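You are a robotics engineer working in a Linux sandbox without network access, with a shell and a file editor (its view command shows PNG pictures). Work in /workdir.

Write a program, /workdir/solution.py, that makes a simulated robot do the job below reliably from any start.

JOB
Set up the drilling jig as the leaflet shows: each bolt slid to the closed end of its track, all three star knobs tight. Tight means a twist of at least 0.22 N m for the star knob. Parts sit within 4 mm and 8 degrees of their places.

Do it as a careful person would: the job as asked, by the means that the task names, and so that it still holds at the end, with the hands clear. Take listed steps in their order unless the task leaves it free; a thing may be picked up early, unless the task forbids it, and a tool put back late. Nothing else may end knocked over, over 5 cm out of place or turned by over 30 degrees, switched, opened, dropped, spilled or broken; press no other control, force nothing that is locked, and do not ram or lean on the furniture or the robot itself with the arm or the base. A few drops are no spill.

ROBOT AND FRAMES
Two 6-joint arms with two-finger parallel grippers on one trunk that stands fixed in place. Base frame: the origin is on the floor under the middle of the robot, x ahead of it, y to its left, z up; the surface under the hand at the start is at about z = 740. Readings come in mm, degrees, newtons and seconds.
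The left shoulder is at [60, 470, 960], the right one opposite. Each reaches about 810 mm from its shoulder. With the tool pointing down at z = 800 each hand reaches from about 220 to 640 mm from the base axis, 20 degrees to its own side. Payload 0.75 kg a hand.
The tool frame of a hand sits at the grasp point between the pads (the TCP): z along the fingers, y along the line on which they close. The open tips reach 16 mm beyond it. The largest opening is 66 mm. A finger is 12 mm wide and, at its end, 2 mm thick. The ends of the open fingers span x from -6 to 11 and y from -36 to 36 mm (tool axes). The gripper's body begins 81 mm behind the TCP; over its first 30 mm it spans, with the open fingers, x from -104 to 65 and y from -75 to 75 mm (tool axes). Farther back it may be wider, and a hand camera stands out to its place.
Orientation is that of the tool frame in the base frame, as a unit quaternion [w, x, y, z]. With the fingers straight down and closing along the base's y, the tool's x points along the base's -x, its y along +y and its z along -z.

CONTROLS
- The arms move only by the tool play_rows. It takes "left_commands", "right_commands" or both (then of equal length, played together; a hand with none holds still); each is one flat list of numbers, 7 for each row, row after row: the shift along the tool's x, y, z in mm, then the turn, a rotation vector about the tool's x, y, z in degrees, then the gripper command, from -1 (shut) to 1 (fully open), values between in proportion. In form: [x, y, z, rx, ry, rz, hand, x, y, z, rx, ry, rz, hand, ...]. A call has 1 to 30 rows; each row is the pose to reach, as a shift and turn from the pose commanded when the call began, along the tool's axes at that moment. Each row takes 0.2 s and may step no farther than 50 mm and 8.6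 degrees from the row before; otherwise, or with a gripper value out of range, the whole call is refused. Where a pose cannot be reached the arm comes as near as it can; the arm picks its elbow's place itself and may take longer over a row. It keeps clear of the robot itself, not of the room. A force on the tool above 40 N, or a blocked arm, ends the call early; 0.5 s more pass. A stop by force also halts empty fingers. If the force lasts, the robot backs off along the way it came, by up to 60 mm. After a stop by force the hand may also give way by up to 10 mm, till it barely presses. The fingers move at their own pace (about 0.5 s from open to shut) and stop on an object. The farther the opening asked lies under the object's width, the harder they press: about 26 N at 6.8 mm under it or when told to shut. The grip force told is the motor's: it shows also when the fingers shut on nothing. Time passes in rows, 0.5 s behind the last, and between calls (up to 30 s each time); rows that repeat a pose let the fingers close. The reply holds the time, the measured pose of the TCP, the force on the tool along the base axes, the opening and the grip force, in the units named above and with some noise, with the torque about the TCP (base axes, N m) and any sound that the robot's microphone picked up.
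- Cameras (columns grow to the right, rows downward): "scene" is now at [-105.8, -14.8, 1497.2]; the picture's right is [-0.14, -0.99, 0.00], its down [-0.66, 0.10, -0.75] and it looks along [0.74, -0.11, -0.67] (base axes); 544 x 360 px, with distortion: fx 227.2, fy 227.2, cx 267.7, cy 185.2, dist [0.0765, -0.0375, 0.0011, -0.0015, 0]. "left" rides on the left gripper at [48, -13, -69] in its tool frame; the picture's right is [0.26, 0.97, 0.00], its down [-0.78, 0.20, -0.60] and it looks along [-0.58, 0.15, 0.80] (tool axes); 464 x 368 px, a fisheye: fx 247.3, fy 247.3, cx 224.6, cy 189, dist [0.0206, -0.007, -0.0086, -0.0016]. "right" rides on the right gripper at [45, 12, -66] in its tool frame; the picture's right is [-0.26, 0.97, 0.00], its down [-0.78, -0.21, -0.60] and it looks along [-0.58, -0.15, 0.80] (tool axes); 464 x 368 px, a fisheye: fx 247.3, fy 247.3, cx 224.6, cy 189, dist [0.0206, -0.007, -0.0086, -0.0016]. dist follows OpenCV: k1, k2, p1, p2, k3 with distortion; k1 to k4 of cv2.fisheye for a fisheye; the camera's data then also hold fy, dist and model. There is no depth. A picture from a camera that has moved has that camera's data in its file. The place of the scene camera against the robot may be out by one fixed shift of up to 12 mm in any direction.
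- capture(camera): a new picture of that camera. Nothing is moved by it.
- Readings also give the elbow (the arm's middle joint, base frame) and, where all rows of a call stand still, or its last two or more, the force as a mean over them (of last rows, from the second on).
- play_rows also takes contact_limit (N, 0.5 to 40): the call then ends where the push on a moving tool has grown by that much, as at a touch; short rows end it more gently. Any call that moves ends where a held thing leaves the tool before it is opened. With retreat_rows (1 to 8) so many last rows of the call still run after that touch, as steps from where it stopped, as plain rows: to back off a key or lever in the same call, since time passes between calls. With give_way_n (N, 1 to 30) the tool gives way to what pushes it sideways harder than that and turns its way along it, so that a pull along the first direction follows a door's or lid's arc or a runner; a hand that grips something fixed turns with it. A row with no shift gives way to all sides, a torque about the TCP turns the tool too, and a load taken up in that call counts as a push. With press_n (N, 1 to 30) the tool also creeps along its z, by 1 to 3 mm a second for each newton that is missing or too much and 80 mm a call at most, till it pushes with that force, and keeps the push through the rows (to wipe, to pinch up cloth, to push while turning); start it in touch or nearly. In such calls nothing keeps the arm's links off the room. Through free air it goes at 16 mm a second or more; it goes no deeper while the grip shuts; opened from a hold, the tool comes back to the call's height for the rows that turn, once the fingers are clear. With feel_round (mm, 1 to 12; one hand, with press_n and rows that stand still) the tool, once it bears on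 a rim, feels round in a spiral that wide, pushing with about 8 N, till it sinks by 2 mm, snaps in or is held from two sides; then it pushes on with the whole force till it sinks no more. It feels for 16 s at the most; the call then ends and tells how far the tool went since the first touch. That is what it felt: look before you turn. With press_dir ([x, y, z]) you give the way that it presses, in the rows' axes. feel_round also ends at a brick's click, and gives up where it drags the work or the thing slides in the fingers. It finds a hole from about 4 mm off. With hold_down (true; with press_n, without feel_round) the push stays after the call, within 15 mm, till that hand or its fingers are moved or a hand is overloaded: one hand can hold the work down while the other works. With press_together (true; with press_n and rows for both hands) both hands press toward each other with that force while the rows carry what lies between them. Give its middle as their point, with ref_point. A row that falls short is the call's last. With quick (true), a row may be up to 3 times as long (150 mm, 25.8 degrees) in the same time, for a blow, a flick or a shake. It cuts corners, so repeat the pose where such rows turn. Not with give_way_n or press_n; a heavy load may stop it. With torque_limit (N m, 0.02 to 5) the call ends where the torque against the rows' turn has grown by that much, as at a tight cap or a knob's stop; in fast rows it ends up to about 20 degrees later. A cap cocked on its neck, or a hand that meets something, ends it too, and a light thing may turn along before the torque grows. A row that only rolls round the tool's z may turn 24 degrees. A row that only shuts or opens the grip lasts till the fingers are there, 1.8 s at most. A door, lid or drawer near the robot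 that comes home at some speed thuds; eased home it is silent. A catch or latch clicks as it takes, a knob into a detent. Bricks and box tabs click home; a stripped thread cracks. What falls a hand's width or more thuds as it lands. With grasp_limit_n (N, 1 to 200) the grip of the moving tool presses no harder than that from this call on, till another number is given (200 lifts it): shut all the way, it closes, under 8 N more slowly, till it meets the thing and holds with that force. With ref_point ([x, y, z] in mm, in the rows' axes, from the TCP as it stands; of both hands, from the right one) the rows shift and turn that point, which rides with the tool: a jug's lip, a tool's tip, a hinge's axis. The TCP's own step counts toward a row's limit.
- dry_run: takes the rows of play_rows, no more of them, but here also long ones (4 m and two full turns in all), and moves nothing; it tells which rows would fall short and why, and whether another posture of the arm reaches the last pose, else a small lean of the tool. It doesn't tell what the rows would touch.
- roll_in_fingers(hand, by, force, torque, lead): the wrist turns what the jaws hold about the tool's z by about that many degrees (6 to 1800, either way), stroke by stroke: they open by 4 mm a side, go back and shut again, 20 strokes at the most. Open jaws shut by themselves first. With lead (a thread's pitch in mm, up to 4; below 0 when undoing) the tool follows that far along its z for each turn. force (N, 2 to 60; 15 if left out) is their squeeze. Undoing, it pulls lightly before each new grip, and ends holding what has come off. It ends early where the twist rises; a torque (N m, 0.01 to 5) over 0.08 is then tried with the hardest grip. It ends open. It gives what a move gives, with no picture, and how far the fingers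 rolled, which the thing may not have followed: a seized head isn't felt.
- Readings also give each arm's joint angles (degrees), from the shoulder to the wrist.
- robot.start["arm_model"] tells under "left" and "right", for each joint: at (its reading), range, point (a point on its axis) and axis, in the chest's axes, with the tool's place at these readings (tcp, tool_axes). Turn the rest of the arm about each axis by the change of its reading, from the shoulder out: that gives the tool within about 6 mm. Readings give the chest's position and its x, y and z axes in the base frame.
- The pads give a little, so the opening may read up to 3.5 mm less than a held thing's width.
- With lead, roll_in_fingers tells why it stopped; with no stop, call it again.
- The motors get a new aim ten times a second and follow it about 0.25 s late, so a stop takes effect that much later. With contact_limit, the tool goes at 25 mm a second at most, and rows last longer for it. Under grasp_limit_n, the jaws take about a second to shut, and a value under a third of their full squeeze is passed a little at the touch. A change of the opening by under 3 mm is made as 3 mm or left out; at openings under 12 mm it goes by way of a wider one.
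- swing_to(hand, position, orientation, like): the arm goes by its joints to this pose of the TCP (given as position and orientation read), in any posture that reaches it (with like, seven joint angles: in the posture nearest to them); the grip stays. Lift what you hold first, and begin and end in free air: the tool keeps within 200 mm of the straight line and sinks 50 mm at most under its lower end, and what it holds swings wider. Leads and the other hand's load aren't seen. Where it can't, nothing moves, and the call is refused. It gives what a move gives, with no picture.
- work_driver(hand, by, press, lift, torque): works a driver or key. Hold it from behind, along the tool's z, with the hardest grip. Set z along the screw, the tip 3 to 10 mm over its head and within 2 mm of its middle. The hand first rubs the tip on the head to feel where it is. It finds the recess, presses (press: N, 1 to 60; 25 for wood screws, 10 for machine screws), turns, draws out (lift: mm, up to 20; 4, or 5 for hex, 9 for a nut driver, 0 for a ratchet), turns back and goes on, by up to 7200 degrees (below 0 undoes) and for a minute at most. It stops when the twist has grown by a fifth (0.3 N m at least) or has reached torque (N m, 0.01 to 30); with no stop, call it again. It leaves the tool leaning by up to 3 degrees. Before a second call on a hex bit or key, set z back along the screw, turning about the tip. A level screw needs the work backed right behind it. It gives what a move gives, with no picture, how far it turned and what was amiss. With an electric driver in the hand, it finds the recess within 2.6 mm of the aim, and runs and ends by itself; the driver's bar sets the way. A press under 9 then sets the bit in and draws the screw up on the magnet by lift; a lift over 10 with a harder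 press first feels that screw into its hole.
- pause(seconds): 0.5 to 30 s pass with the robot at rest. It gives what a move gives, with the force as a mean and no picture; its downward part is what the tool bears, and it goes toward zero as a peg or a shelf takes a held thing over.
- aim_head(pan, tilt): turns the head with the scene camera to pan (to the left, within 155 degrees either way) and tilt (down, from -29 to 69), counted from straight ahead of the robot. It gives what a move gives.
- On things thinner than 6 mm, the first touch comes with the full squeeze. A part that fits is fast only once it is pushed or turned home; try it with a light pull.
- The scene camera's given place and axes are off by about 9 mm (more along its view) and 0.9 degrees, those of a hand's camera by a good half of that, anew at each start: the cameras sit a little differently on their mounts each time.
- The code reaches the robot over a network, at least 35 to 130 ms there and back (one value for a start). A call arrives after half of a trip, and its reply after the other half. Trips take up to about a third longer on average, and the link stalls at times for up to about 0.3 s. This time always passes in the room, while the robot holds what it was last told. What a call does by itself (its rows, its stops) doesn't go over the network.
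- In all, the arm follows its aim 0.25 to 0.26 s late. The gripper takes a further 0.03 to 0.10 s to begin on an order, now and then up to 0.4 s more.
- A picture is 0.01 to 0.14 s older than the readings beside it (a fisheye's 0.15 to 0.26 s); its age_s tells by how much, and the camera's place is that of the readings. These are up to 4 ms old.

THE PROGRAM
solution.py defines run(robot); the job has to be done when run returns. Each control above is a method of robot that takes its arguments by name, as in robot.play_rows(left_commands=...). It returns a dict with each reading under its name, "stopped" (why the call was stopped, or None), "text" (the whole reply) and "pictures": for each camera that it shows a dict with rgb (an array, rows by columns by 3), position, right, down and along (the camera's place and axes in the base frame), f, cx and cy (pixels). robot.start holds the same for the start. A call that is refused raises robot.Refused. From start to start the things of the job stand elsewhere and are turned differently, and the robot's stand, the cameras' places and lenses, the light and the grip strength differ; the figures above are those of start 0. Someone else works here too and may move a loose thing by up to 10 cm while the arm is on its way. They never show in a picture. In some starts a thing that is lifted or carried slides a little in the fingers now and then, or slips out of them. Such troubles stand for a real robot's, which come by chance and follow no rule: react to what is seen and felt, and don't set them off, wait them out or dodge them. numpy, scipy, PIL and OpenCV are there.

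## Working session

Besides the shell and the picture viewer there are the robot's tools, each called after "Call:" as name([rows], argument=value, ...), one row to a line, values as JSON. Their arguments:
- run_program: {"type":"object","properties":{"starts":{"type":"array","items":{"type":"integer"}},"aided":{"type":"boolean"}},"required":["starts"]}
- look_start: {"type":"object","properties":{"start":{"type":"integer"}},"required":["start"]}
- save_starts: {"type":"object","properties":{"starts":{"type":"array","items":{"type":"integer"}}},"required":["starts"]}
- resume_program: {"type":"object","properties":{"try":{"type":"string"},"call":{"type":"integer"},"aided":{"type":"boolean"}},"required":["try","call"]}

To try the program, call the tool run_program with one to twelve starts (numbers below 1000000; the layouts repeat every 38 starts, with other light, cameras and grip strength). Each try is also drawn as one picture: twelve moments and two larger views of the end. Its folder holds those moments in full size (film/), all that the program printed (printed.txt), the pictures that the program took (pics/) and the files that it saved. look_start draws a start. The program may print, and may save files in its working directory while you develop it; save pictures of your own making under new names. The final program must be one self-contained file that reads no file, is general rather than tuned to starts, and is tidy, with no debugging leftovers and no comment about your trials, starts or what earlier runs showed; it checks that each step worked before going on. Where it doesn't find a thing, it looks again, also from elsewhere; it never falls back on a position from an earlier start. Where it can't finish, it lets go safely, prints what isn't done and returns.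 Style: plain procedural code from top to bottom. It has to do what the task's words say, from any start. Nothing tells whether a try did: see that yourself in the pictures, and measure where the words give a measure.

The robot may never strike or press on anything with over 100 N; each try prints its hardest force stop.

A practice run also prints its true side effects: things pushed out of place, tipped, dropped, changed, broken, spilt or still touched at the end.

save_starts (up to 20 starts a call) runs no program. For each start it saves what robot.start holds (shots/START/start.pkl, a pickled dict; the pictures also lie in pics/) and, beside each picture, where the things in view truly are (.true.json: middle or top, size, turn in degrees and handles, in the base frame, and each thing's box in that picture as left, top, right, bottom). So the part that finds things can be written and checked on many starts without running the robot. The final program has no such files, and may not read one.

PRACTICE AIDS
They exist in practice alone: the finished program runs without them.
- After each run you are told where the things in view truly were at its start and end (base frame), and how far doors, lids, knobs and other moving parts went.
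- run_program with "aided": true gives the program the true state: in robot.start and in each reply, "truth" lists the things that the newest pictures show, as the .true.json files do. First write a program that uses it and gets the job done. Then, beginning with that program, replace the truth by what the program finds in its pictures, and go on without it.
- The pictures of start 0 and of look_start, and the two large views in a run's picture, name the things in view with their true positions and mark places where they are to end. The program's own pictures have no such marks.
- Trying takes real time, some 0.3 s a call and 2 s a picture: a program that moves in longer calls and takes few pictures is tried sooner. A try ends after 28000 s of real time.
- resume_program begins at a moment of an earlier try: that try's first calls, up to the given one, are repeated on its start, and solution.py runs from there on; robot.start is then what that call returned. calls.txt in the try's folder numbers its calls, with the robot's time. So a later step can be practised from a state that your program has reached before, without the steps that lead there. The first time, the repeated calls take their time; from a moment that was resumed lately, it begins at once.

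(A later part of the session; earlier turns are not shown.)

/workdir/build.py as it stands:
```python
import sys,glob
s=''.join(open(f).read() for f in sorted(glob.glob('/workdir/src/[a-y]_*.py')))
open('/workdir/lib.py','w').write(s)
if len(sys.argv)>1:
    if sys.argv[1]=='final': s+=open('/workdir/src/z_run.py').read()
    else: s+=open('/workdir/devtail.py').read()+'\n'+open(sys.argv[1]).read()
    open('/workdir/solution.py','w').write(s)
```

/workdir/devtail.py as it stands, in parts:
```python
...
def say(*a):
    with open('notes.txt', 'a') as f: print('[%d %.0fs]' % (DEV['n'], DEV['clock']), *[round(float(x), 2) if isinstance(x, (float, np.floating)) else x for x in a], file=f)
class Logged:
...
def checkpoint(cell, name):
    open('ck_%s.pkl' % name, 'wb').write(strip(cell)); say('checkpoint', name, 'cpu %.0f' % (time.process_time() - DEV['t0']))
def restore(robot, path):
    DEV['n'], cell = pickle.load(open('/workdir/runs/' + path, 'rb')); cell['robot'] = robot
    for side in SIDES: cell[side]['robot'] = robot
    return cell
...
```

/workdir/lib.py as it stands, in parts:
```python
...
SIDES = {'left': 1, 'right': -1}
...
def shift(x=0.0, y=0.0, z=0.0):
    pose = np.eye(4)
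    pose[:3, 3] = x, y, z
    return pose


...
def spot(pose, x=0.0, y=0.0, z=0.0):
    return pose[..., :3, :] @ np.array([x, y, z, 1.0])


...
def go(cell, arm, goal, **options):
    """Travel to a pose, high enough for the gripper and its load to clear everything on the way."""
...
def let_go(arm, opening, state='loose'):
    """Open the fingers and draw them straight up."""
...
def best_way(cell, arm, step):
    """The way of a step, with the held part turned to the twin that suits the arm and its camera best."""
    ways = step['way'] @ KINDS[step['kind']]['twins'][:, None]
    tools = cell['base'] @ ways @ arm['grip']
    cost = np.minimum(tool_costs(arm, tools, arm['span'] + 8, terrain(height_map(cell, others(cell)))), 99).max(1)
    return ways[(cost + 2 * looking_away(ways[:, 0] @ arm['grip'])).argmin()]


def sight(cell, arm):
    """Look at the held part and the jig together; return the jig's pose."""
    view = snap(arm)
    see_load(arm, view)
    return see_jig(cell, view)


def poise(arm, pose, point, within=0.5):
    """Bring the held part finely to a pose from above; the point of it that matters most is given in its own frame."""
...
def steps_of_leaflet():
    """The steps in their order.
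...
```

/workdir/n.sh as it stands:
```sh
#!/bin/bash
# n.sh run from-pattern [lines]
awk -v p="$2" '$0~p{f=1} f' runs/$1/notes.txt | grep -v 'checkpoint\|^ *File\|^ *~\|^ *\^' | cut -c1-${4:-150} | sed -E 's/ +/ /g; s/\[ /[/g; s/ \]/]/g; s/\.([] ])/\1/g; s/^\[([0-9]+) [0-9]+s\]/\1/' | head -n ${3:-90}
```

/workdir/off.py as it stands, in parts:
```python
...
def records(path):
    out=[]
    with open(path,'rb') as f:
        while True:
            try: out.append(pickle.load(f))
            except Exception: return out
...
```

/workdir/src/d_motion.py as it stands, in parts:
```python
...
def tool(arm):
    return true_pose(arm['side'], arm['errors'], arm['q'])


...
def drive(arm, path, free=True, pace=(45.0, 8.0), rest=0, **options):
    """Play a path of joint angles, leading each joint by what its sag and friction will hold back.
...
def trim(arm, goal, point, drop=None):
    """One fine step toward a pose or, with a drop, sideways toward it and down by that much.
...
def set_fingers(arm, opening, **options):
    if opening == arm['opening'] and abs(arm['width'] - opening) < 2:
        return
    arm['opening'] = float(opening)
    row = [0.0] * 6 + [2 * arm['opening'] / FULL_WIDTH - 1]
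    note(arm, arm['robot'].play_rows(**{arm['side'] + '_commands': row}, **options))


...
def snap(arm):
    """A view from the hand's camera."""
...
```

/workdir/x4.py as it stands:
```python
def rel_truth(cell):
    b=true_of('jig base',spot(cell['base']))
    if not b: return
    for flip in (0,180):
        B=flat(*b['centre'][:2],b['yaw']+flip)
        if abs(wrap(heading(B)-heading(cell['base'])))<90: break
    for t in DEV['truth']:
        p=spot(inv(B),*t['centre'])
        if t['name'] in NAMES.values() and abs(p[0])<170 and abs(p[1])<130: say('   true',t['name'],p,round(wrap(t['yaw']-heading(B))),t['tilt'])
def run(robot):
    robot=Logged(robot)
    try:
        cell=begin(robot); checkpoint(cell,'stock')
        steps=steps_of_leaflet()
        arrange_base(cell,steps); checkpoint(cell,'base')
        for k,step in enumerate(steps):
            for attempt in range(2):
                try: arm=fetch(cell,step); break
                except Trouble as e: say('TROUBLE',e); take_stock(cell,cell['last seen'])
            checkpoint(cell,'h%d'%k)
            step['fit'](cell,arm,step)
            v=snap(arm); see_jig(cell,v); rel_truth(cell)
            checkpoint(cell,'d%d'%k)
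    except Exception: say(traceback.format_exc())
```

View /workdir/runs/022_start1/film.png

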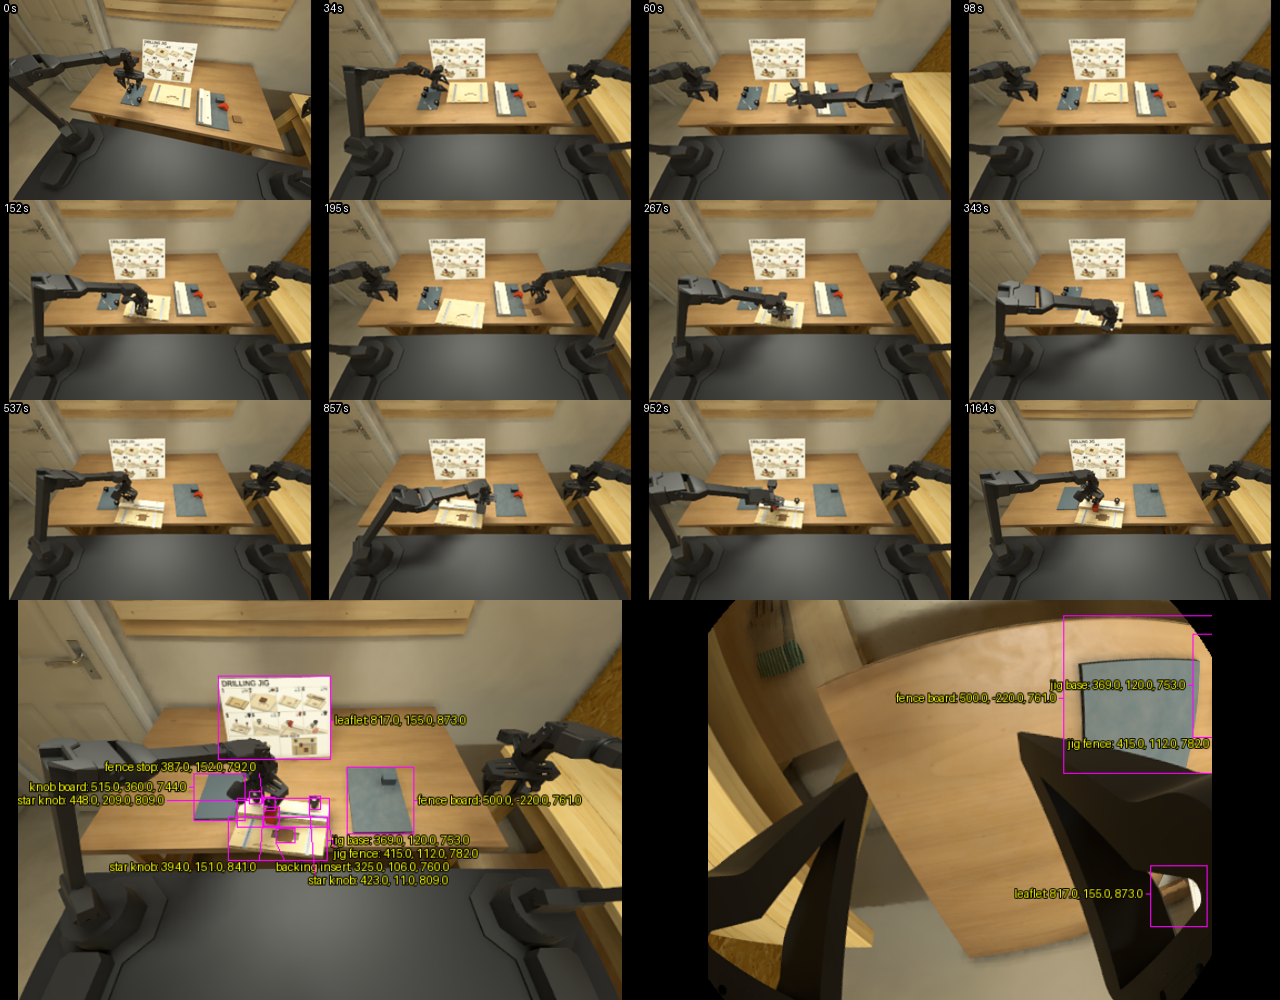

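```bash
cd /workdir && grep -n 'checkpoint' runs/022_start1/notes.txt; ./n.sh 022_start1 'take fence' 130 330
```

```text
4:[52 115s] checkpoint stock cpu 12
18:[79 170s] checkpoint base cpu 16
33:[119 248s] checkpoint h0 cpu 18
48:[140 269s] checkpoint d0 cpu 19
52:[146 281s] checkpoint h1 cpu 19
83:[180 326s] checkpoint d1 cpu 20
87:[187 338s] checkpoint h2 cpu 20
119:[222 379s] checkpoint d2 cpu 21
123:[230 397s] checkpoint h3 cpu 21
166:[277 441s] checkpoint d3 cpu 21
170:[284 458s] checkpoint h4 cpu 21
286:[305 675s] checkpoint d4 cpu 22
290:[312 690s] checkpoint h5 cpu 22
410:[336 815s] checkpoint d5 cpu 22
414:[344 830s] checkpoint h6 cpu 22
451:[380 880s] checkpoint d6 cpu 23
459:[403 935s] checkpoint h7 cpu 24
492:[430 964s] checkpoint d7 cpu 24
496:[436 975s] checkpoint h8 cpu 24
616:[460 1163s] checkpoint d8 cpu 25
222 take fence right cost 1.19 grip 7 lean 29.89 to None
225 loose fence True [503.3 -167.1 765] moved [0.5 -0.9 -2.3 1.3 0 -0.3] m 0.7 tilt 0.55
230 took True w 29.9
232 load fence w 29.9 moved [-0.4 0.1 0.4 0.3 0.6 -0.3] m 0.65
232 base [-0.1 -0.7 -0.1 -0 0 0.2] m 0.83
239 eased [-0.5 0.2 -0.5 0.4 -0.1 0.2]
240 load fence w 29.9 moved [-0.1 -0 0.1 0 -0 -0] m 0.66
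240 base [-0.3 -0.1 0.1 0 0 0.1] m 0.87
240 hover [0.8 -1.3 4.8 0 0.5 0.1]
244 eased [0.9 -0.1 0.9 0.8 -0.1 -0.1]
245 press [0.8 -0.9 3.7 0.7 -0 -0]
246 press [1.2 -1.2 0.3 0.8 -0.2 -0.2]
247 press [-0.2 0.4 -0.1 1.2 -0.1 0.3]
248 feel 1.3 0.0 0 [-0.5 0 0.1 1.1 -0.3 0.3]
249 feel 0.65 1.13 0 [0.4 -0.9 -1.2 1.3 -0.3 0.2]
250 feel -0.65 1.13 0 [0.3 -0.1 -1.1 1.6 0.1 0]
251 feel -1.3 0.0 0 [-0.3 0.6 -1.5 1.4 0.4 0]
252 feel -0.65 -1.13 0 [-1.4 -0.2 -2.3 0.9 0.4 0.4]
253 feel 0.65 -1.13 0 [1 -1.1 -2.1 0.8 -0.4 -0.2]
254 feel 2.6 0.0 0 [-0.2 -1.6 -1.3 1.1 -0.6 -0.3]
255 feel 2.19 1.41 0 [0.5 -0.3 -1.5 1.6 -0.9 0.2]
256 feel 1.08 2.37 0 [-0.4 -1.8 -2.5 1.6 -0.3 0.1]
257 feel -0.37 2.57 0 [0.4 -0.4 -1.7 2.1 -0.1 0.1]
258 feel -1.7 1.96 0 [-1.2 0.3 -2.2 2 0.5 0.4]
259 feel -2.49 0.73 0 [0 0.4 -2.6 1.8 0.5 0.3]
260 feel -2.49 -0.73 0 [0.9 1.5 -2.4 1.6 0.4 0.4]
261 feel -1.7 -1.96 0 [1 -0.5 -3.5 0.9 0.1 0.1]
262 feel -0.37 -2.57 0 [-0.6 -0.7 -4.4 0.8 0.2 -0]
263 sink [-0.2 -0.8 28.9 1.1 0 -0.1]
264 sink [1.2 -0.5 25.8 1.5 -0.5 -0.1]
265 sink [-1.3 0.5 22 2 -0.4 0.4]
266 sink [0 -0.3 20.4 2.1 -0.7 0.3]
267 sink [0.7 -0.5 18.1 2.3 -0.8 0.1]
268 sink [0.8 -0.6 16.7 2.5 -0.9 -0.1]
269 sink [0.1 -1.4 11.6 2.6 -1.1 -0]
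270 sink [0.9 -0.9 10.7 2.8 -1.3 -0.1]
271 sink [-1.5 -0.1 6.3 3.2 -1.1 0.3]
272 sink [-0.8 -0 5.4 3.4 -1.4 0.5]
273 sink [-0 0.1 0 2.7 -0.8 0.1]
274 sink [0.7 0.7 -0.7 2.2 -0.3 -0.1]
277 base [0 0.6 0.4 0.1 -0.1 -0] m 0.86
277 true backing insert [21.1 -42.5 20] -180 0
277 true jig fence [0.5 46.5 42] 0 0
277 true track bolt [-99.3 66.8 38] -180 0
277 true track bolt [100.6 67.7 38] -180 0
277 take knob left cost 0.0 grip 0 lean 0.43 to None
280 loose knob True [517.4 398.2 765.7] moved [0.9 -1.2 -1.4 -0.1 0.3 0.2] m 0.61 tilt 0.29
284 took True w 35.6
286 load knob w 35.6 moved [-0.4 -0.2 0.5 -0.1 -0.7 0.2] m 0.75
286 base [-0.2 0.9 -0.1 -0.4 0 -0] m 0.76
291 eased [0.2 -0.5 0 0.3 0.5 -0.1]
292 load knob w 35.6 moved [-0 -0 0 -0 -0.4 -0.1] m 0.75
292 base [-0.2 -0.2 -0.3 -0.4 -0 -0] m 0.75
292 hover [0.9 -1.1 6 0.3 0.5 -0.2]
293 eased [0.4 -0.1 0.3 0.8 0.3 -0.1]
294 press [0.3 0.2 -0 1.1 0.5 0.3]
295 press [0.4 -0.6 -0.3 0.9 0.6 0.1]
296 press [-0 -0.2 -2.3 1 0.7 0.1]
297 press [0.1 -0.3 -2.4 1 0.7 0.1]
298 press [-0.1 -0.3 -4.4 1.1 0.9 0.1]
299 <roll_in_fingers> None 
299 rolled [3.2 0 -29.8 1.7 0.6 -50.6] [-33.4 37 85.7 -0.3 60 175.2] 65.5 clock: 537.2
left_position: [452.6, 210.5, 801.7]
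left_orientation: [-0.006, 0.969, -0.245, -0.024]
left_ft_force: [-1.0, 3.4, 4.1]
left_mean force: [-0.65, 2.45, 4.36]
left_ft_torque: [-0.07, -0.07, -0.03]
left_width: 65.5
left_grasp_force: 0.0
left_joint angles: [33.3, 37.0, 0.0, 85.8, 0.2, 59.9, -175.2]
left_elbow: [251.0, 345.0, 1164.1]
right_position: [320.3, -466.7, 963.5]
right_orientation: [0.022, 0.012, 1.0, 0.017]
right_ft_force: [0.4, -0.2, -0.2]
right_mean force: [0.35, -0.37, -0.27]
right_ft_torque: [0.02, 0.01, 0.06]
right_width: 40.9
right_grasp_force: 0.0
right_joint angles: [-0.8, -17.0, 0.0, 126.7, 2.2, 67.8, -0.3]
right_elbow: [28.7, -469.9, 1264.1]
chest position: [0.2, 0.0, 960.1]
chest axes: [[1.0, 0.0, 0.0], [0.0, 1.0, 0.0], [0.0, 0.0, 1.0]]
head pan, tilt: [0.0, 52.0]
fingers rolled: 103.0
strokes: 4
300 <roll_in_fingers> the arm has no room for the strokes 
300 rolled [3.2 -4.9 -29.1 4.1 1.5 -53.3] [-35 38.3 83.4 2.2 62.5 175.1] 33.1 clock: 595.1
left_position: [452.2, 204.2, 802.1]
left_orientation: [-0.028, 0.963, -0.268, -0.028]
left_ft_force: [4.6, -1.3, 4.9]
left_ft_torque: [0.03, 0.13, 0.12]
left_width: 33.1
left_grasp_force: 13.2
left_joint angles: [34.9, 38.2, 0.0, 83.5, -2.1, 62.3, -175.1]
left_elbow: [251.0, 337.0, 1159.0]
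right_position: [320.3, -466.7, 963.6]
right_orientation: [0.022, 0.013, 1.0, 0.017]
right_ft_force: [0.1, 0.6, -1.4]
right_ft_torque: [0.0, -0.01, 0.01]
right_width: 40.9
right_grasp_force: 0.0
right_joint angles: [-0.8, -17.0, 0.0, 126.7, 2.2, 67.8, -0.2]
right_elbow: [28.7, -469.9, 1264.1]
chest position: [0.1, 0.0, 960.1]
chest axes: [[1.0, 0.0, 0.0001], [0.0, 1.0, 0.0], [-0.0001, 0.0, 1.0]]
head pan, tilt: [0.0, 52.0]
fingers rolled: 3.0
strokes: 3
stopped: the arm has no room for the strokes
301 <roll_in_fingers> the arm has no room for the strokes 
301 rolled [6.4 -6.3 -27 6 1.7 -55.1] [-35.7 39 81.7 4.2 64 175.2] 33.8 clock: 647.4
left_position: [454.9, 202.0, 804.0]
left_orientation: [-0.044, 0.958, -0.283, -0.027]
left_ft_force: [1.2, 1.1, 1.0]
left_ft_torque: [0.01, 0.03, -0.02]
left_width: 33.8
left_grasp_force: 14.5
left_joint angles: [35.7, 39.0, 0.0, 81.7, -4.1, 64.0, -175.2]
left_elbow: [251.1, 333.0, 1156.1]
right_position: [320.3, -466.7, 963.7]
right_orientation: [0.022, 0.013, 1.0, 0.017]
right_ft_force: [0.1, 0.5, -0.2]
right_ft_torque: [0.01, -0.01, 0.01]
right_width: 40.9
right_grasp_force: 0.1
right_joint angles: [-0.8, -17.0, 0.0, 126.7, 2.2, 67.8, -0.2]
right_elbow: [28.7, -469.9, 1264.1]
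chest position: [0.2, 0.0, 960.1]
chest axes: [[1.0, 0.0, 0.0], [0.0, 1.0, 0.0], [0.0, 0.0, 1.0]]
head pan, tilt: [0.0, 52.0]
```

```bash
cd /workdir && for s in 1 6; do echo == $s; grep -v '^left_\|^right_\|^chest\|^head pan' runs/022_start$s/notes.txt | awk '/take knob/{f=1} f' | grep -v 'sink\| feel\|enter \|pushed\|home\|eased\| base \|checkpoint' | cut -c1-170 | sed -E 's/ +/ /g; s/\[ /[/g; s/ \]/]/g; s/\.([] ])/\1/g; s/clock.*//' | awk '/^(fingers|strokes|stopped|[a-z])/{printf " | %s",$0; next} {printf "\n%s",$0}' | head -n 95; done; ls runs/022_start1; cat runs/022_start1/printed.txt | head
```

```text
== 1

[277 441s] take knob left cost 0.0 grip 0 lean 0.43 to None
[280 452s] loose knob True [517.4 398.2 765.7] moved [0.9 -1.2 -1.4 -0.1 0.3 0.2] m 0.61 tilt 0.29
[284 458s] took True w 35.6
[286 463s] load knob w 35.6 moved [-0.4 -0.2 0.5 -0.1 -0.7 0.2] m 0.75
[292 468s] load knob w 35.6 moved [-0 -0 0 -0 -0.4 -0.1] m 0.75
[292 468s] hover [0.9 -1.1 6 0.3 0.5 -0.2]
[294 470s] press [0.3 0.2 -0 1.1 0.5 0.3]
[295 470s] press [0.4 -0.6 -0.3 0.9 0.6 0.1]
[296 471s] press [-0 -0.2 -2.3 1 0.7 0.1]
[297 472s] press [0.1 -0.3 -2.4 1 0.7 0.1]
[298 473s] press [-0.1 -0.3 -4.4 1.1 0.9 0.1]
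[299 537s] <roll_in_fingers> None 
[299 537s] rolled [3.2 0 -29.8 1.7 0.6 -50.6] [-33.4 37 85.7 -0.3 60 175.2] 65.5  | fingers rolled: 103.0 | strokes: 4
[300 595s] <roll_in_fingers> the arm has no room for the strokes 
[300 595s] rolled [3.2 -4.9 -29.1 4.1 1.5 -53.3] [-35 38.3 83.4 2.2 62.5 175.1] 33.1  | fingers rolled: 3.0 | strokes: 3 | stopped: the arm has no room for the strokes
[301 647s] <roll_in_fingers> the arm has no room for the strokes 
[301 647s] rolled [6.4 -6.3 -27 6 1.7 -55.1] [-35.7 39 81.7 4.2 64 175.2] 33.8  | fingers rolled: 3.0 | strokes: 3 | stopped: the arm has no room for the strokes
[302 672s] <roll_in_fingers> the arm has no room for the strokes 
[302 672s] rolled [6.4 -6 -26.5 6.9 1.8 -55.8] [-36.1 39 81.6 5 64.2 175.2] 33.8  | fingers rolled: 3.0 | strokes: 3 | stopped: the arm has no room for the strokes
[305 675s] true backing insert [20 -41.6 20] -180 0
[305 675s] true jig fence [1.5 46.7 42] 0 0
[305 675s] true track bolt [-100.1 65.7 38] -180 0
[305 675s] true track bolt [100.6 67.7 38] -180 0
[305 675s] true star knob [-100.1 65.7 69] 26 0
[305 675s] take knob left cost 0.21 grip 0 lean 2.39 to None
[308 684s] loose knob True [575.1 397.8 764.4] moved [-0.7 -0.4 -3.3 -1.2 2.3 0.9] m 0.71 tilt 0.24
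[312 690s] took True w 35.6
[314 696s] load knob w 35.6 moved [0.8 -0.2 1.3 -0.1 -0.6 0.2] m 0.73
[321 701s] load knob w 35.6 moved [-0.1 -0 0.1 0.1 -0.1 0] m 0.71
[321 701s] hover [-0.6 0.5 2.2 0.7 -0.1 -0]
[325 705s] press [1.2 -1.5 -1.7 -0.1 0.2 -0.1]
[326 706s] press [-0 0.3 -1.5 0.3 0.5 -0.1]
[327 706s] press [-0.3 0.6 -1.3 0.5 0.7 -0]
[328 707s] press [1.2 -1.5 -1.6 0.1 0.3 -0]
[329 708s] press [-0.4 0.7 -3.5 0.6 0.8 -0]
[330 755s] <roll_in_fingers> the force on the tool changed by as much as was asked; the commanded pose is now the measured one 
[330 755s] rolled [2.7 1.6 9.6 1.6 -0 52.5] [-51 61.8 30.1 -1.6 90.2 175.1] 65.8  | stopped: the force on the tool changed by as much as was asked; the commanded pose is now the measured one | fingers rolled: 281.0 | strokes: 3
[331 779s] <roll_in_fingers> the arm has no room for the strokes 
[331 779s] rolled [2.8 0.9 11.7 1.3 -0.7 52.2] [-51.2 61.4 30.6 -1.1 89.8 175.1] 38.4  | fingers rolled: 3.0 | strokes: 3 | stopped: the arm has no room for the strokes
[332 809s] <roll_in_fingers> the grip shut on nothing 
[332 809s] rolled [3.9 -4.7 14.1 -0 -1.1 51.8] [-51.5 61 30.8 -1 88.6 175.2] 0.0  | fingers rolled: 1.0 | strokes: 1 | stopped: the grip shut on nothing
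[333 811s] <roll_in_fingers> the jaws are shut, and hold nothing 
[333 811s] rolled [3.7 -4.7 14.1 -0 -1.1 51.8] [-51.5 60.9 30.9 -1 88.5 175.2] 0.0  | fingers rolled: 0.0 | strokes: 0 | stopped: the jaws are shut, and hold nothing
[336 815s] true backing insert [20 -41.6 20] -180 0
[336 815s] true jig fence [1.5 46.7 42] 0 0
[336 815s] true track bolt [-99.1 65.8 38] -180 0
[336 815s] true track bolt [100.6 67.7 38] -180 0
[336 815s] true star knob [-99.1 65.8 69] 26 0
[336 815s] true star knob [99.6 67.5 69] -37 0
[336 815s] take bolt left cost 0.36 grip 7 lean 11.49 to None
[339 824s] loose bolt True [592.1 324.1 769] moved [0.4 -2 -1.3 -0.8 0.4 1.9] m 0.53 tilt 0.1
[344 830s] took True w 6.2
[346 837s] load bolt w 6.2 moved [0.1 -0.3 0 -0.2 -0.7 0.4] m 0.61
[350 841s] load bolt w 6.2 moved [0.2 -0.1 -0.3 -0.1 -0.2 -0] m 0.57
[350 841s] mouth [0.7 6.7 4.6 -1 0.1 0.2]
[357 847s] entered [-0.2 -15.4 0.6 -1.4 -1.2 0.2]
[359 851s] push 0 0.32 12.16
[362 859s] in track [0.2 -185.4 -0 -0.4 0.1 0] 0.64
[379 880s] in track [0.2 0.4 -0.1 -0.3 0.3 0] 0.51
[380 880s] true backing insert [20 -41.6 20] -180 0
[380 880s] true jig fence [1.5 46.7 42] 0 0
[380 880s] true track bolt [-99.1 65.8 38] -180 0
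[380 880s] true track bolt [100.6 67.7 38] -180 0
[380 880s] true track bolt [-39.4 21.7 70] 91 0
[380 880s] true star knob [-99.1 65.8 69] 26 0
[380 880s] true star knob [99.6 67.5 69] -37 0
[380 880s] take stop right cost 4.88 grip 15 lean 1.12 to (array([345.1, -61.6, 751.1]), 44)
[384 897s] loose stop True [520.1 -294.2 759.9] moved [-1.1 -1.1 -0.3 0.4 0.6 0.5] m 0.77 tilt 44.22
[389 904s] took True w 35.2
[391 910s] load stop w 35.2 moved [-1.3 0.1 0.1 0.1 1.4 0] m 0.85
[394 916s] take stop left cost 0.87 grip 17 lean 17.0 to None
[397 927s] loose stop True [343.3 -72.2 750] moved [0.1 -1.2 -3.1 -0.1 0.3 -0.3] m 0.88 tilt 44.09
[403 935s] took True w 35.4
[405 941s] load stop w 35.4 moved [-1.9 -0.4 -0 -0.5 0 0.2] m 0.85
[410 945s] load stop w 35.4 moved [-0.2 -0 0.4 -0.3 0.3 -0] m 0.86
[410 945s] hover [0.4 -0.2 7.5 0.3 0.7 -0.1]
[412 947s] press [0.2 -0.9 1.8 0.9 -0.1 -0.1]
[413 948s] press [1 -1.5 0.7 0.7 -0.2 0.1]
[414 949s] press [0.4 -0.7 -1.1 0.7 -0.1 0.5]
[430 964s] true backing insert [20 -41.6 20] -180 0
[430 964s] true jig fence [2.4 47.8 42] 1 0
[430 964s] true fence stop [-35.3 14.2 52] 2 0
[430 964s] true track bolt [-99.1 65.8 38] -180 0
[430 964s] true track bolt [100.6 67.7 38] -180 0
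[430 964s] true track bolt [-35.3 21.3 70] 91 0
[430 964s] true star knob [-99.1 65.8 69] 26 0
[430 964s] true star knob [100.4 68.6 69] -37 0
[430 964s] take knob left cost 0.04 grip 0 lean 1.7 to None
[432 969s] loose knob True [443.4 292.2 765.8] moved [0.5 -2 -2.4 -1.6 -0.8 0.2] m 0.74 tilt 0.19
[436 975s] took True w 35.6
[439 983s] load knob w 35.6 moved [0.6 -0.2 0.2 -0 -1 -0.3] m 0.67
[444 987s] load knob w 35.6 moved [-0 -0.1 0.1 -0.1 -0.2 -0.1] m 0.64
[444 987s] hover [-0.1 0 3.4 -0 0.6 -0.1]
[449 991s] press [-0.2 1.2 0.1 0.1 -0.3 0.2]
== 6

[243 405s] take knob left cost 0.0 grip 0 lean 0.95 to None
[246 416s] loose knob True [620.8 376.8 768.9] moved [0 -0.7 1.1 0.6 -0.5 -0.3] m 0.72 tilt 0.21
[251 423s] took True w 35.7
[253 428s] load knob w 35.7 moved [1.2 -0.1 -0.2 -0.2 -1 0.6] m 0.82
[259 433s] load knob w 35.7 moved [0.1 -0 0 -0 -0.3 0] m 0.84
[259 433s] hover [-0.3 -1.3 2.7 -0.3 -1.5 0.1]
[263 436s] press [0.4 -1.6 2.6 -2 -0.7 -0]
[264 437s] press [0.4 0.4 2.6 -1.6 -0.8 -0.1]
[265 438s] press [0.1 0.2 2.7 -1.6 -0.8 -0.1]
[266 439s] press [-1.4 -0.7 0.6 -1.9 -0.5 0.1]
[267 440s] press [0.2 1.5 -0.1 -1.5 -1 -0.1]
[268 473s] <roll_in_fingers> the force on the tool changed by as much as was asked; the commanded pose is now the measured one 
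[268 473s] rolled [-4.8 9.8 -15.2 -5.4 -0.3 136.4] [-65.7 43.4 69.6 6.3 65.1 174.8] 65.8  | heard: thud, thud | stopped: the force on the tool changed by as much as was asked; the commanded pose is now the measured one | fingers rolled: 200.0 | strokes: 2
[269 478s] <roll_in_fingers> the jaws are shut, and hold nothing 
[269 478s] rolled [-5.2 10 -14 -5.2 -0.3 136.1] [-65.7 43.3 69.5 6.2 65.3 175.2] 0.0  | fingers rolled: 0.0 | strokes: 0 | stopped: the jaws are shut, and hold nothing
[270 480s] <roll_in_fingers> the jaws are shut, and hold nothing 
[270 480s] rolled [-5.2 9.4 -13.6 -5.4 -0.3 136.1] [-65.8 43.3 69.5 6.3 65.3 175.1] 0.0  | fingers rolled: 0.0 | strokes: 0 | stopped: the jaws are shut, and hold nothing
[271 482s] <roll_in_fingers> the jaws are shut, and hold nothing 
[271 482s] rolled [-5.2 9.3 -13.4 -5.4 -0.3 136.1] [-65.8 43.3 69.4 6.3 65.3 175.1] 0.0  | fingers rolled: 0.0 | strokes: 0 | stopped: the jaws are shut, and hold nothing
[274 485s] true backing insert [20.4 -42.1 21] 0 1
[274 485s] true jig fence [-1.1 47.5 41] 0 1
[274 485s] true track bolt [-101.3 67.6 36] -180 1
[274 485s] true track bolt [99.9 68.4 38] 0 1
[274 485s] take knob left cost 0.0 grip 0 lean 0.78 to None
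[277 493s] loose knob True [517.5 351 768.1] moved [2.4 -0.2 -1.4 -0.3 0.5 0.2] m 0.79 tilt 0.25
[282 500s] took True w 35.7
[284 504s] load knob w 35.7 moved [-0.7 0.1 -0.3 0.5 -1 0] m 0.81
[290 508s] load knob w 35.7 moved [-0 0 0 0.1 -0.2 0.1] m 0.8
[290 508s] hover [-0.4 -0.3 6 1.1 -0.2 -0.2]
[295 513s] press [1.1 -0.2 1.6 1.2 0.6 -0.1]
[296 514s] press [1.1 -0.2 1.5 1.2 0.6 -0.1]
[297 515s] press [1.6 -0.6 1 1 0.4 -0.1]
[298 516s] press [-0.8 0.4 -1.6 1.4 1.1 -0]
[299 516s] press [-1 0.2 -2.4 1.4 1.1 -0]
[300 581s] <roll_in_fingers> None 
[300 581s] rolled [7.4 -0.6 -30.1 0.7 0.8 -141] [-42.6 42.2 76.3 4.6 61.8 175.5] 65.5  | fingers rolled: 123.0 | strokes: 5
[301 620s] <roll_in_fingers> the force on the tool changed by as much as was asked; the commanded pose is now the measured one 
[301 620s] rolled [3.7 -5.2 -29.1 -0.3 3.4 -141.5] [-43.4 43.8 73.1 4.8 65.4 175.2] 66.1  | stopped: the force on the tool changed by as much as was asked; the commanded pose is now the measured one | fingers rolled: 1.0 | strokes: 1
[302 682s] <roll_in_fingers> None 
[302 682s] rolled [6.2 -8.3 -26.4 0.1 3.2 -133.1] [-43.5 44.2 71.7 4.8 66.3 166.7] 66.1  | fingers rolled: 3.0 | strokes: 3
[303 723s] <roll_in_fingers> the force on the tool changed by as much as was asked; the commanded pose is now the measured one 
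[303 723s] rolled [12.1 -9.2 -13.8 2.8 3.8 -113.4] [-43.9 44.3 69 6.6 69.2 146] 66.1  | stopped: the force on the tool changed by as much as was asked; the commanded pose is now the measured one | fingers rolled: 1.0 | strokes: 1
[306 726s] true backing insert [20.4 -42.1 21] 1 1
[306 726s] true jig fence [-3.4 44.1 41] -1 1
[306 726s] true track bolt [-101.3 67.6 36] -180 1
[306 726s] true track bolt [98.2 62.8 38] 0 1
[306 726s] true star knob [98.2 62.8 69] -59 1
[306 726s] take bolt left cost 0.0 grip 38 lean 0.95 to None
[308 733s] loose bolt True [437.3 297 771.1] moved [-0.3 -0.4 -0.7 0.8 0.1 -3] m 0.62 tilt 0.15
[312 739s] took True w 6.1
[314 744s] load bolt w 6.1 moved [-0.4 -0 -0.6 -0.7 0.9 1.3] m 0.62
[318 748s] load bolt w 6.1 moved [0 -0 0 -0.1 -0.2 0.4] m 0.54
[318 748s] mouth [0.9 8.9 5.9 0 0.3 0.2]
[325 754s] entered [-3.3 -3.7 1.6 -0.1 -0.2 2.6]
[330 760s] load bolt w 6.1 moved [-0 -0 0.1 0 -0.3 0.1] m 0.57
[330 760s] mouth [1.9 9.7 6.4 -0 0.1 -0.5]
[337 766s] entered [-0.4 -19.4 1.7 0 0.2 -0.9]
[339 769s] push 0 0.19 2.0
[341 773s] in track [0.3 -180.8 -0.2 -0.2 0.4 -0] 0.56
[358 794s] in track [0.3 0.4 -0.1 -0.2 0.4 0] 0.46
[359 794s] true backing insert [19.7 -42.8 21] 0 1
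[359 794s] true jig fence [-3.4 44.1 41] -1 1
[359 794s] true track bolt [-44.2 20.7 70] 89 1
[359 794s] true track bolt [-101.3 67.6 36] -180 1
[359 794s] true track bolt [98.2 62.8 39] 1 5
[359 794s] true star knob [86.9 63.4 70] -58 32
[359 794s] take stop right cost 0.81 grip 18 lean 25.17 to None
[362 804s] loose stop True [504.7 -316.7 761] moved [-1.9 0.3 1 -1 0.9 -0.3] m 0.91 tilt 44.15
[366 810s] took True w 35.4
[369 821s] load stop w 35.4 moved [0 0.2 -0.2 0.3 0.1 0.3] m 0.9
[375 826s] load stop w 35.4 moved [-0.1 0 0.2 0.3 -0.1 0.1] m 0.91
[375 826s] hover [-2.1 -1.2 4.9 -0.1 -0.2 0.2]
[379 830s] press [0.5 0.3 -2.1 0.8 -0.7 -0.3]
[380 830s] press [-0.6 -1 -6.2 0.6 -0.7 -0.2]
[381 831s] press [-0.4 -0.7 -6.1 0.7 -0.8 -0.2]
[398 847s] true backing insert [20.4 -42.1 21] 0 1
[398 847s] true jig fence [-2.6 44.7 41] -1 1
[398 847s] true fence stop [-42.5 12.8 52] -1 1
[398 847s] true track bolt [-43.6 20 70] 87 1
[398 847s] true track bolt [-101.3 67.6 36] -180 1
[398 847s] true track bolt [98.9 63.5 38] 0 1
[398 847s] true star knob [70.4 59.3 64] -86 90
[398 847s] take knob left cost 0.04 grip 0 lean 1.36 to None
[402 859s] loose knob True [456.3 345.8 767.8] moved [0.8 -1.1 -2.2 -1.3 0.8 0.1] m 0.84 tilt 0.28
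[406 866s] took True w 35.7
[408 870s] load knob w 35.7 moved [1.8 -0.1 -0.1 -0.1 -0.6 -0.2] m 0.77
[415 876s] load knob w 35.7 moved [0.2 -0 -0.2 -0.1 0.1 0.2] m 0.73
[415 876s] hover [-1.3 0.1 3.3 -0.4 -0.7 -0.2]
[419 880s] press [0.7 -1.1 -0.3 -1 -1.1 -0]
[420 880s] press [0.3 -0.6 -3.4 -0.9 -1 -0.1]
[421 881s] press [-1.9 1.3 -3 -0.5 -0.6 -0.1]
[422 882s] press [1.4 -1.5 -2.6 -1.1 -1.4 -0.1]
[423 883s] press [-0.5 -0.6 -5 -1.1 -1 -0.1]
[424 913s] <roll_in_fingers> the arm has no room for the strokes 
calls.txt
ck_base.pkl
ck_d0.pkl
ck_d1.pkl
ck_d2.pkl
ck_d3.pkl
ck_d4.pkl
ck_d5.pkl
ck_d6.pkl
ck_d7.pkl
ck_d8.pkl
ck_h0.pkl
ck_h1.pkl
ck_h2.pkl
ck_h3.pkl
ck_h4.pkl
ck_h5.pkl
ck_h6.pkl
ck_h7.pkl
ck_h8.pkl
ck_stock.pkl
film
film.png
fits.pkl
log.pkl
notes.txt
pics
printed.txt
solution.py
views.pkl
```

```bash
cd /workdir && cat > x6.py <<'E'
exec(open('/workdir/x4.py').read().split('def run')[0])
def roll(arm, to, pace, **options):
    q=arm['aim'].copy(); q[5]=to
    drive(arm,[q],free=False,pace=(45,pace),**options)
    r=arm['reply']; s=arm['side']
    say('  roll',to,'lag',arm['aim']-arm['q'],'tq',np.round(np.array(r[s+'_ft_torque'])*100),'f',np.array(r[s+'_ft_force']),'w',arm['width'],spot(tool(arm)), r.get('heard'))
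def run(robot):
    robot=Logged(robot)
    try:
        cell=restore(robot,'022_start1/ck_h4.pkl'); steps=steps_of_leaflet(); step=steps[4]
        arm=next(cell[s] for s in SIDES if cell[s]['load'])
        seat = best_way(cell, arm, step)[-1]
        rim = shift(z=step['rim']) @ seat
        go(cell, arm, cell['base'] @ shift(z=22) @ rim @ arm['grip'], rest=2)
        jig = sight(cell, arm)
        poise(arm, jig @ shift(z=5) @ rim, (0, 0, 0), 1.0)
        jig = sight(cell, arm)
        goal, point = poise(arm, jig @ shift(z=2) @ rim, (0, 0, 0))
        goal = shift(z=-2) @ goal
        for drop in (3,3,3,2,2):
            say('  press', trim(arm, goal, point, drop))
        arm['load'].update(pose=cell['base'] @ seat, state='fitted'); arm['load']=None
        checkpoint(cell,'on')
        q0=arm['aim'][5]
        for to in np.linspace(q0,-150,3)[1:]: roll(arm,to,20)
        for k in range(9):
            try:
                for to in (-90,-30,30,90,150): roll(arm,to,10,torque_limit=0.25)
            except Trouble as e:
                say('stop',arm['q'],arm['reply']['text']); break
            set_fingers(arm,52)
            for to in (0,-150): roll(arm,to,23)
            snap(arm); rel_truth(cell)
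            set_fingers(arm,0)
        checkpoint(cell,'tight')
        for k in range(8): roll(arm,arm['aim'][5]+2,2,rest=1)
        set_fingers(arm,52); snap(arm); rel_truth(cell)
        let_go(arm,56); snap(arm); rel_truth(cell)
    except Exception: say(traceback.format_exc())
E
python build.py x6.py
```

```text
(no output)
```

Call:
resume_program(try="022_start1", call=284, aided=true)

```text
start 1: the program ran to its end; ended at 473 s after 14 calls; force stops 0; side effects: jig knob1 is still touched; picture: runs/023_start1/film.png
truly, at the start (base frame, mm): jig base middle [555.0, 80.0, 753.0], turned -90.0 degrees; backing insert middle [445.0, -380.0, 745.0], turned 4.0 degrees; jig fence middle [500.0, -169.0, 765.0], turned 180.0 degrees; fence stop middle [516.0, -296.0, 760.0], turned 159.0 degrees; track bolt middle [411.0, 339.0, 769.0], turned -32.0 degrees; track bolt middle [456.0, 385.0, 769.0], turned 44.0 degrees; track bolt middle [590.0, 322.0, 769.0], turned -90.0 degrees; star knob middle [442.0, 292.0, 767.0], turned 83.0 degrees; star knob middle [515.0, 398.0, 767.0], turned 90.0 degrees; star knob middle [574.0, 396.0, 767.0], turned 67.0 degrees; knob board middle [515.0, 360.0, 744.0], turned -90.0 degrees
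truly, at the end (base frame, mm): jig base middle [370.0, 121.0, 753.0], turned -98.0 degrees; backing insert middle [325.0, 106.0, 760.0], turned 82.0 degrees; jig fence middle [416.0, 114.0, 782.0], turned -98.0 degrees; fence stop middle [516.0, -296.0, 760.0], turned 159.0 degrees; track bolt middle [450.0, 210.0, 778.0], turned 82.0 degrees; star knob middle [442.0, 292.0, 767.0], turned 83.0 degrees; star knob middle [451.0, 210.0, 809.0], turned 22.0 degrees; star knob middle [574.0, 396.0, 767.0], turned 67.0 degrees; knob board middle [515.0, 360.0, 744.0], turned -90.0 degrees; leaflet middle [817.0, 155.0, 873.0], turned -87.0 degrees; fence board middle [500.0, -220.0, 761.0], turned -90.0 degrees
```

```bash
cd /workdir && cat runs/023_start1/notes.txt | tail -n 30
```

```text
[286 463s]  load knob w 35.6 moved [-0.4 -0.2  0.6 -0.1 -0.8  0.2] m 0.76
[286 463s]  base [-0.1  0.9 -0.3 -0.4  0.1 -0.1] m 0.75
[289 466s]    eased [-0.6  0.7  0.6 -0.1  0.8  0.1]
[290 466s]  load knob w 35.6 moved [-0.  -0.  -0.  -0.  -0.2 -0.1] m 0.76
[290 466s]  base [-0.2 -0.1 -0.4 -0.4 -0.  -0. ] m 0.75
[293 469s]    eased [-0.4  0.3 -1.6  0.4  0.8  0.2]
[294 470s]   press [ 0.5 -0.2 -1.7  0.2  0.8  0.1]
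[295 470s]   press [ 0.9 -0.9 -3.7  0.1  0.7  0.1]
[296 471s]   press [ 0.1  0.9 -7.5  0.5  1.3 -0.2]
[297 472s]   press [ 0.3  0.6 -7.6  0.4  1.3 -0.2]
[298 473s]   press [ 0.5  0.6 -7.8  0.4  1.3 -0.2]
[298 473s] Traceback (most recent call last):
  File "solution.py", line 1836, in run
    checkpoint(cell,'on')
    ~~~~~~~~~~^^^^^^^^^^^
  File "solution.py", line 1779, in checkpoint
    open('ck_%s.pkl' % name, 'wb').write(strip(cell)); say('checkpoint', name, 'cpu %.0f' % (time.process_time() - DEV['t0']))
                                         ~~~~~^^^^^^
  File "solution.py", line 1773, in strip
    robot = cell.pop('robot'); keep = {s: (cell[s].pop('robot'), cell[s].pop('reply')) for s in SIDES}
                                                                 ~~~~~~~~~~~^^^^^^^^^
KeyError: 'reply'
```

```bash
cd /workdir && sed -i "s/    for side in SIDES: cell\[side\]\['robot'\] = robot/    for side in SIDES: cell[side].update(robot=robot, reply=robot.start)/" devtail.py && python build.py x6.py
```

```text
(no output)
```

Call:
resume_program(try="022_start1", call=284, aided=true)

```text
start 1: the program ran to its end; ended at 476 s after 15 calls; force stops 0; side effects: jig knob1 is still touched; picture: runs/024_start1/film.png
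truly, at the start (base frame, mm): jig base middle [555.0, 80.0, 753.0], turned -90.0 degrees; backing insert middle [445.0, -380.0, 745.0], turned 4.0 degrees; jig fence middle [500.0, -169.0, 765.0], turned 180.0 degrees; fence stop middle [516.0, -296.0, 760.0], turned 159.0 degrees; track bolt middle [411.0, 339.0, 769.0], turned -32.0 degrees; track bolt middle [456.0, 385.0, 769.0], turned 44.0 degrees; track bolt middle [590.0, 322.0, 769.0], turned -90.0 degrees; star knob middle [442.0, 292.0, 767.0], turned 83.0 degrees; star knob middle [515.0, 398.0, 767.0], turned 90.0 degrees; star knob middle [574.0, 396.0, 767.0], turned 67.0 degrees; knob board middle [515.0, 360.0, 744.0], turned -90.0 degrees
truly, at the end (base frame, mm): jig base middle [383.0, 109.0, 753.0], turned -101.0 degrees; backing insert middle [338.0, 98.0, 760.0], turned 79.0 degrees; jig fence middle [429.0, 99.0, 782.0], turned -101.0 degrees; fence stop middle [516.0, -296.0, 760.0], turned 159.0 degrees; track bolt middle [470.0, 194.0, 779.0], turned 84.0 degrees; star knob middle [442.0, 292.0, 767.0], turned 83.0 degrees; star knob middle [472.0, 193.0, 809.0], turned 28.0 degrees; star knob middle [574.0, 396.0, 767.0], turned 67.0 degrees; knob board middle [515.0, 360.0, 744.0], turned -90.0 degrees; leaflet middle [817.0, 155.0, 873.0], turned -87.0 degrees; fence board middle [500.0, -220.0, 761.0], turned -90.0 degrees
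```

```bash
cd /workdir && grep -v '^left_\|^right_\|^chest\|^head pan\|<play_rows> None\|true [bjt]' runs/024_start1/notes.txt | sed -E 's/ +/ /g; s/\[ /[/g; s/ \]/]/g; s/\.([] ])/\1/g' | tail -n 110 | cut -c1-170
```

```text
[286 463s] load knob w 35.6 moved [-0.4 -0.2 0.5 -0.1 -0.8 0.2] m 0.77
[286 463s] base [-0.1 0.9 -0.3 -0.4 0.1 -0.1] m 0.74
[291 468s] eased [0.7 -0.1 0.4 0.6 0.2 -0.2]
[292 468s] load knob w 35.6 moved [-0 -0 0 -0.1 -0.2 -0.1] m 0.74
[292 468s] base [-0.2 -1 -0.5 -0.5 -0 0] m 0.74
[293 469s] eased [0.2 0 -0.5 1.1 0.6 -0.3]
[294 470s] press [0.4 0.5 -1.9 1.2 0.7 0.2]
[295 471s] press [0.5 -0.7 -3.6 1.1 0.6 0.1]
[296 471s] press [-0.2 -0.7 -6.4 1.2 1 -0.1]
[297 472s] press [0.4 0.2 -7.1 1.3 1 -0.1]
[298 473s] press [0.6 0.1 -7.3 1.3 1 -0.1]
[298 473s] checkpoint on cpu 0
[299 476s] <play_rows> stopped in row 7 (left hand): the held thing left the tool; the commanded pose is now the measured one 
[299 476s] Traceback (most recent call last):
 File "solution.py", line 1838, in run
 for to in np.linspace(q0,-150,3)[1:]: roll(arm,to,20)
 ~~~~^^^^^^^^^^^
 File "solution.py", line 1817, in roll
 drive(arm,[q],free=False,pace=(45,pace),**options)
 ~~~~~^^^^^^^^^^^^^^^^^^^^^^^^^^^^^^^^^^^^^^^^^^^^^
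 File "solution.py", line 669, in drive
 raise Trouble(f"the {side} arm was stopped ({reply['stopped']})")
<run_path>.Trouble: the left arm was stopped (stopped in row 7 (left hand): the held thing left the tool; the commanded pose is now the measured one)
```

```bash
cd /workdir && cat > t22.py <<'E'
from off import *
import sys
L=records(f'runs/{sys.argv[1]}/log.pkl'); a,b=int(sys.argv[2]),int(sys.argv[3]); s=sys.argv[4]
for n,name,k,r in L:
    if a<=n<=b and name!='capture':
        rows=np.reshape(k.get(s+'_commands',np.zeros(7)),(-1,7))
        print(n,name,len(rows),rows[-1],'->',r[s+'_position'],r[s+'_joint angles'],r[s+'_width'],r[s+'_ft_force'],r[s+'_ft_torque'],r['stopped'])
E
python t22.py 024_start1 295 299 left
```

```text
295 play_rows 1 [-0.1  0.6  2.9 -0.1 -0.2  0.4 -1. ] -> [449.6, 208.7, 827.6] [32.8, 34.0, 0.0, 85.7, 2.7, 62.8, -126.1] 35.6 [-5.4, 3.4, 1.5] [0.1, 0.06, 0.08] None
296 play_rows 1 [ 0.3 -0.6  2.9  0.3 -0.   0.1 -1. ] -> [449.1, 208.7, 824.9] [32.8, 34.4, 0.0, 85.6, 2.7, 62.9, -126.3] 35.6 [-7.7, 5.5, 3.1] [-0.01, -0.05, 0.11] None
297 play_rows 1 [ 0.6 -0.2  1.9  0.1  0.1 -0.2 -1. ] -> [449.7, 209.5, 824.1] [32.8, 34.5, 0.0, 85.5, 2.6, 62.9, -126.3] 35.6 [-4.6, 3.9, 2.9] [0.07, 0.09, -0.06] None
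298 play_rows 1 [-0.4  0.5  1.9 -0.1 -0.2  0.1 -1. ] -> [449.9, 209.4, 823.9] [32.8, 34.5, 0.0, 85.5, 2.6, 62.8, -126.3] 35.6 [-6.1, 5.0, 5.9] [0.13, 0.17, -0.08] None
299 play_rows 7 [  -0.    -0.     0.    -0.     0.  -138.3   -1. ] -> [449.9, 211.7, 823.2] [32.5, 34.7, 0.0, 85.5, 2.7, 63.2, -4.2] 0.0 [0.4, 0.0, -0.1] [-0.03, -0.13, 0.04] stopped in row 7 (left hand): the held thing left the tool; the commanded pose is now the measured one
```

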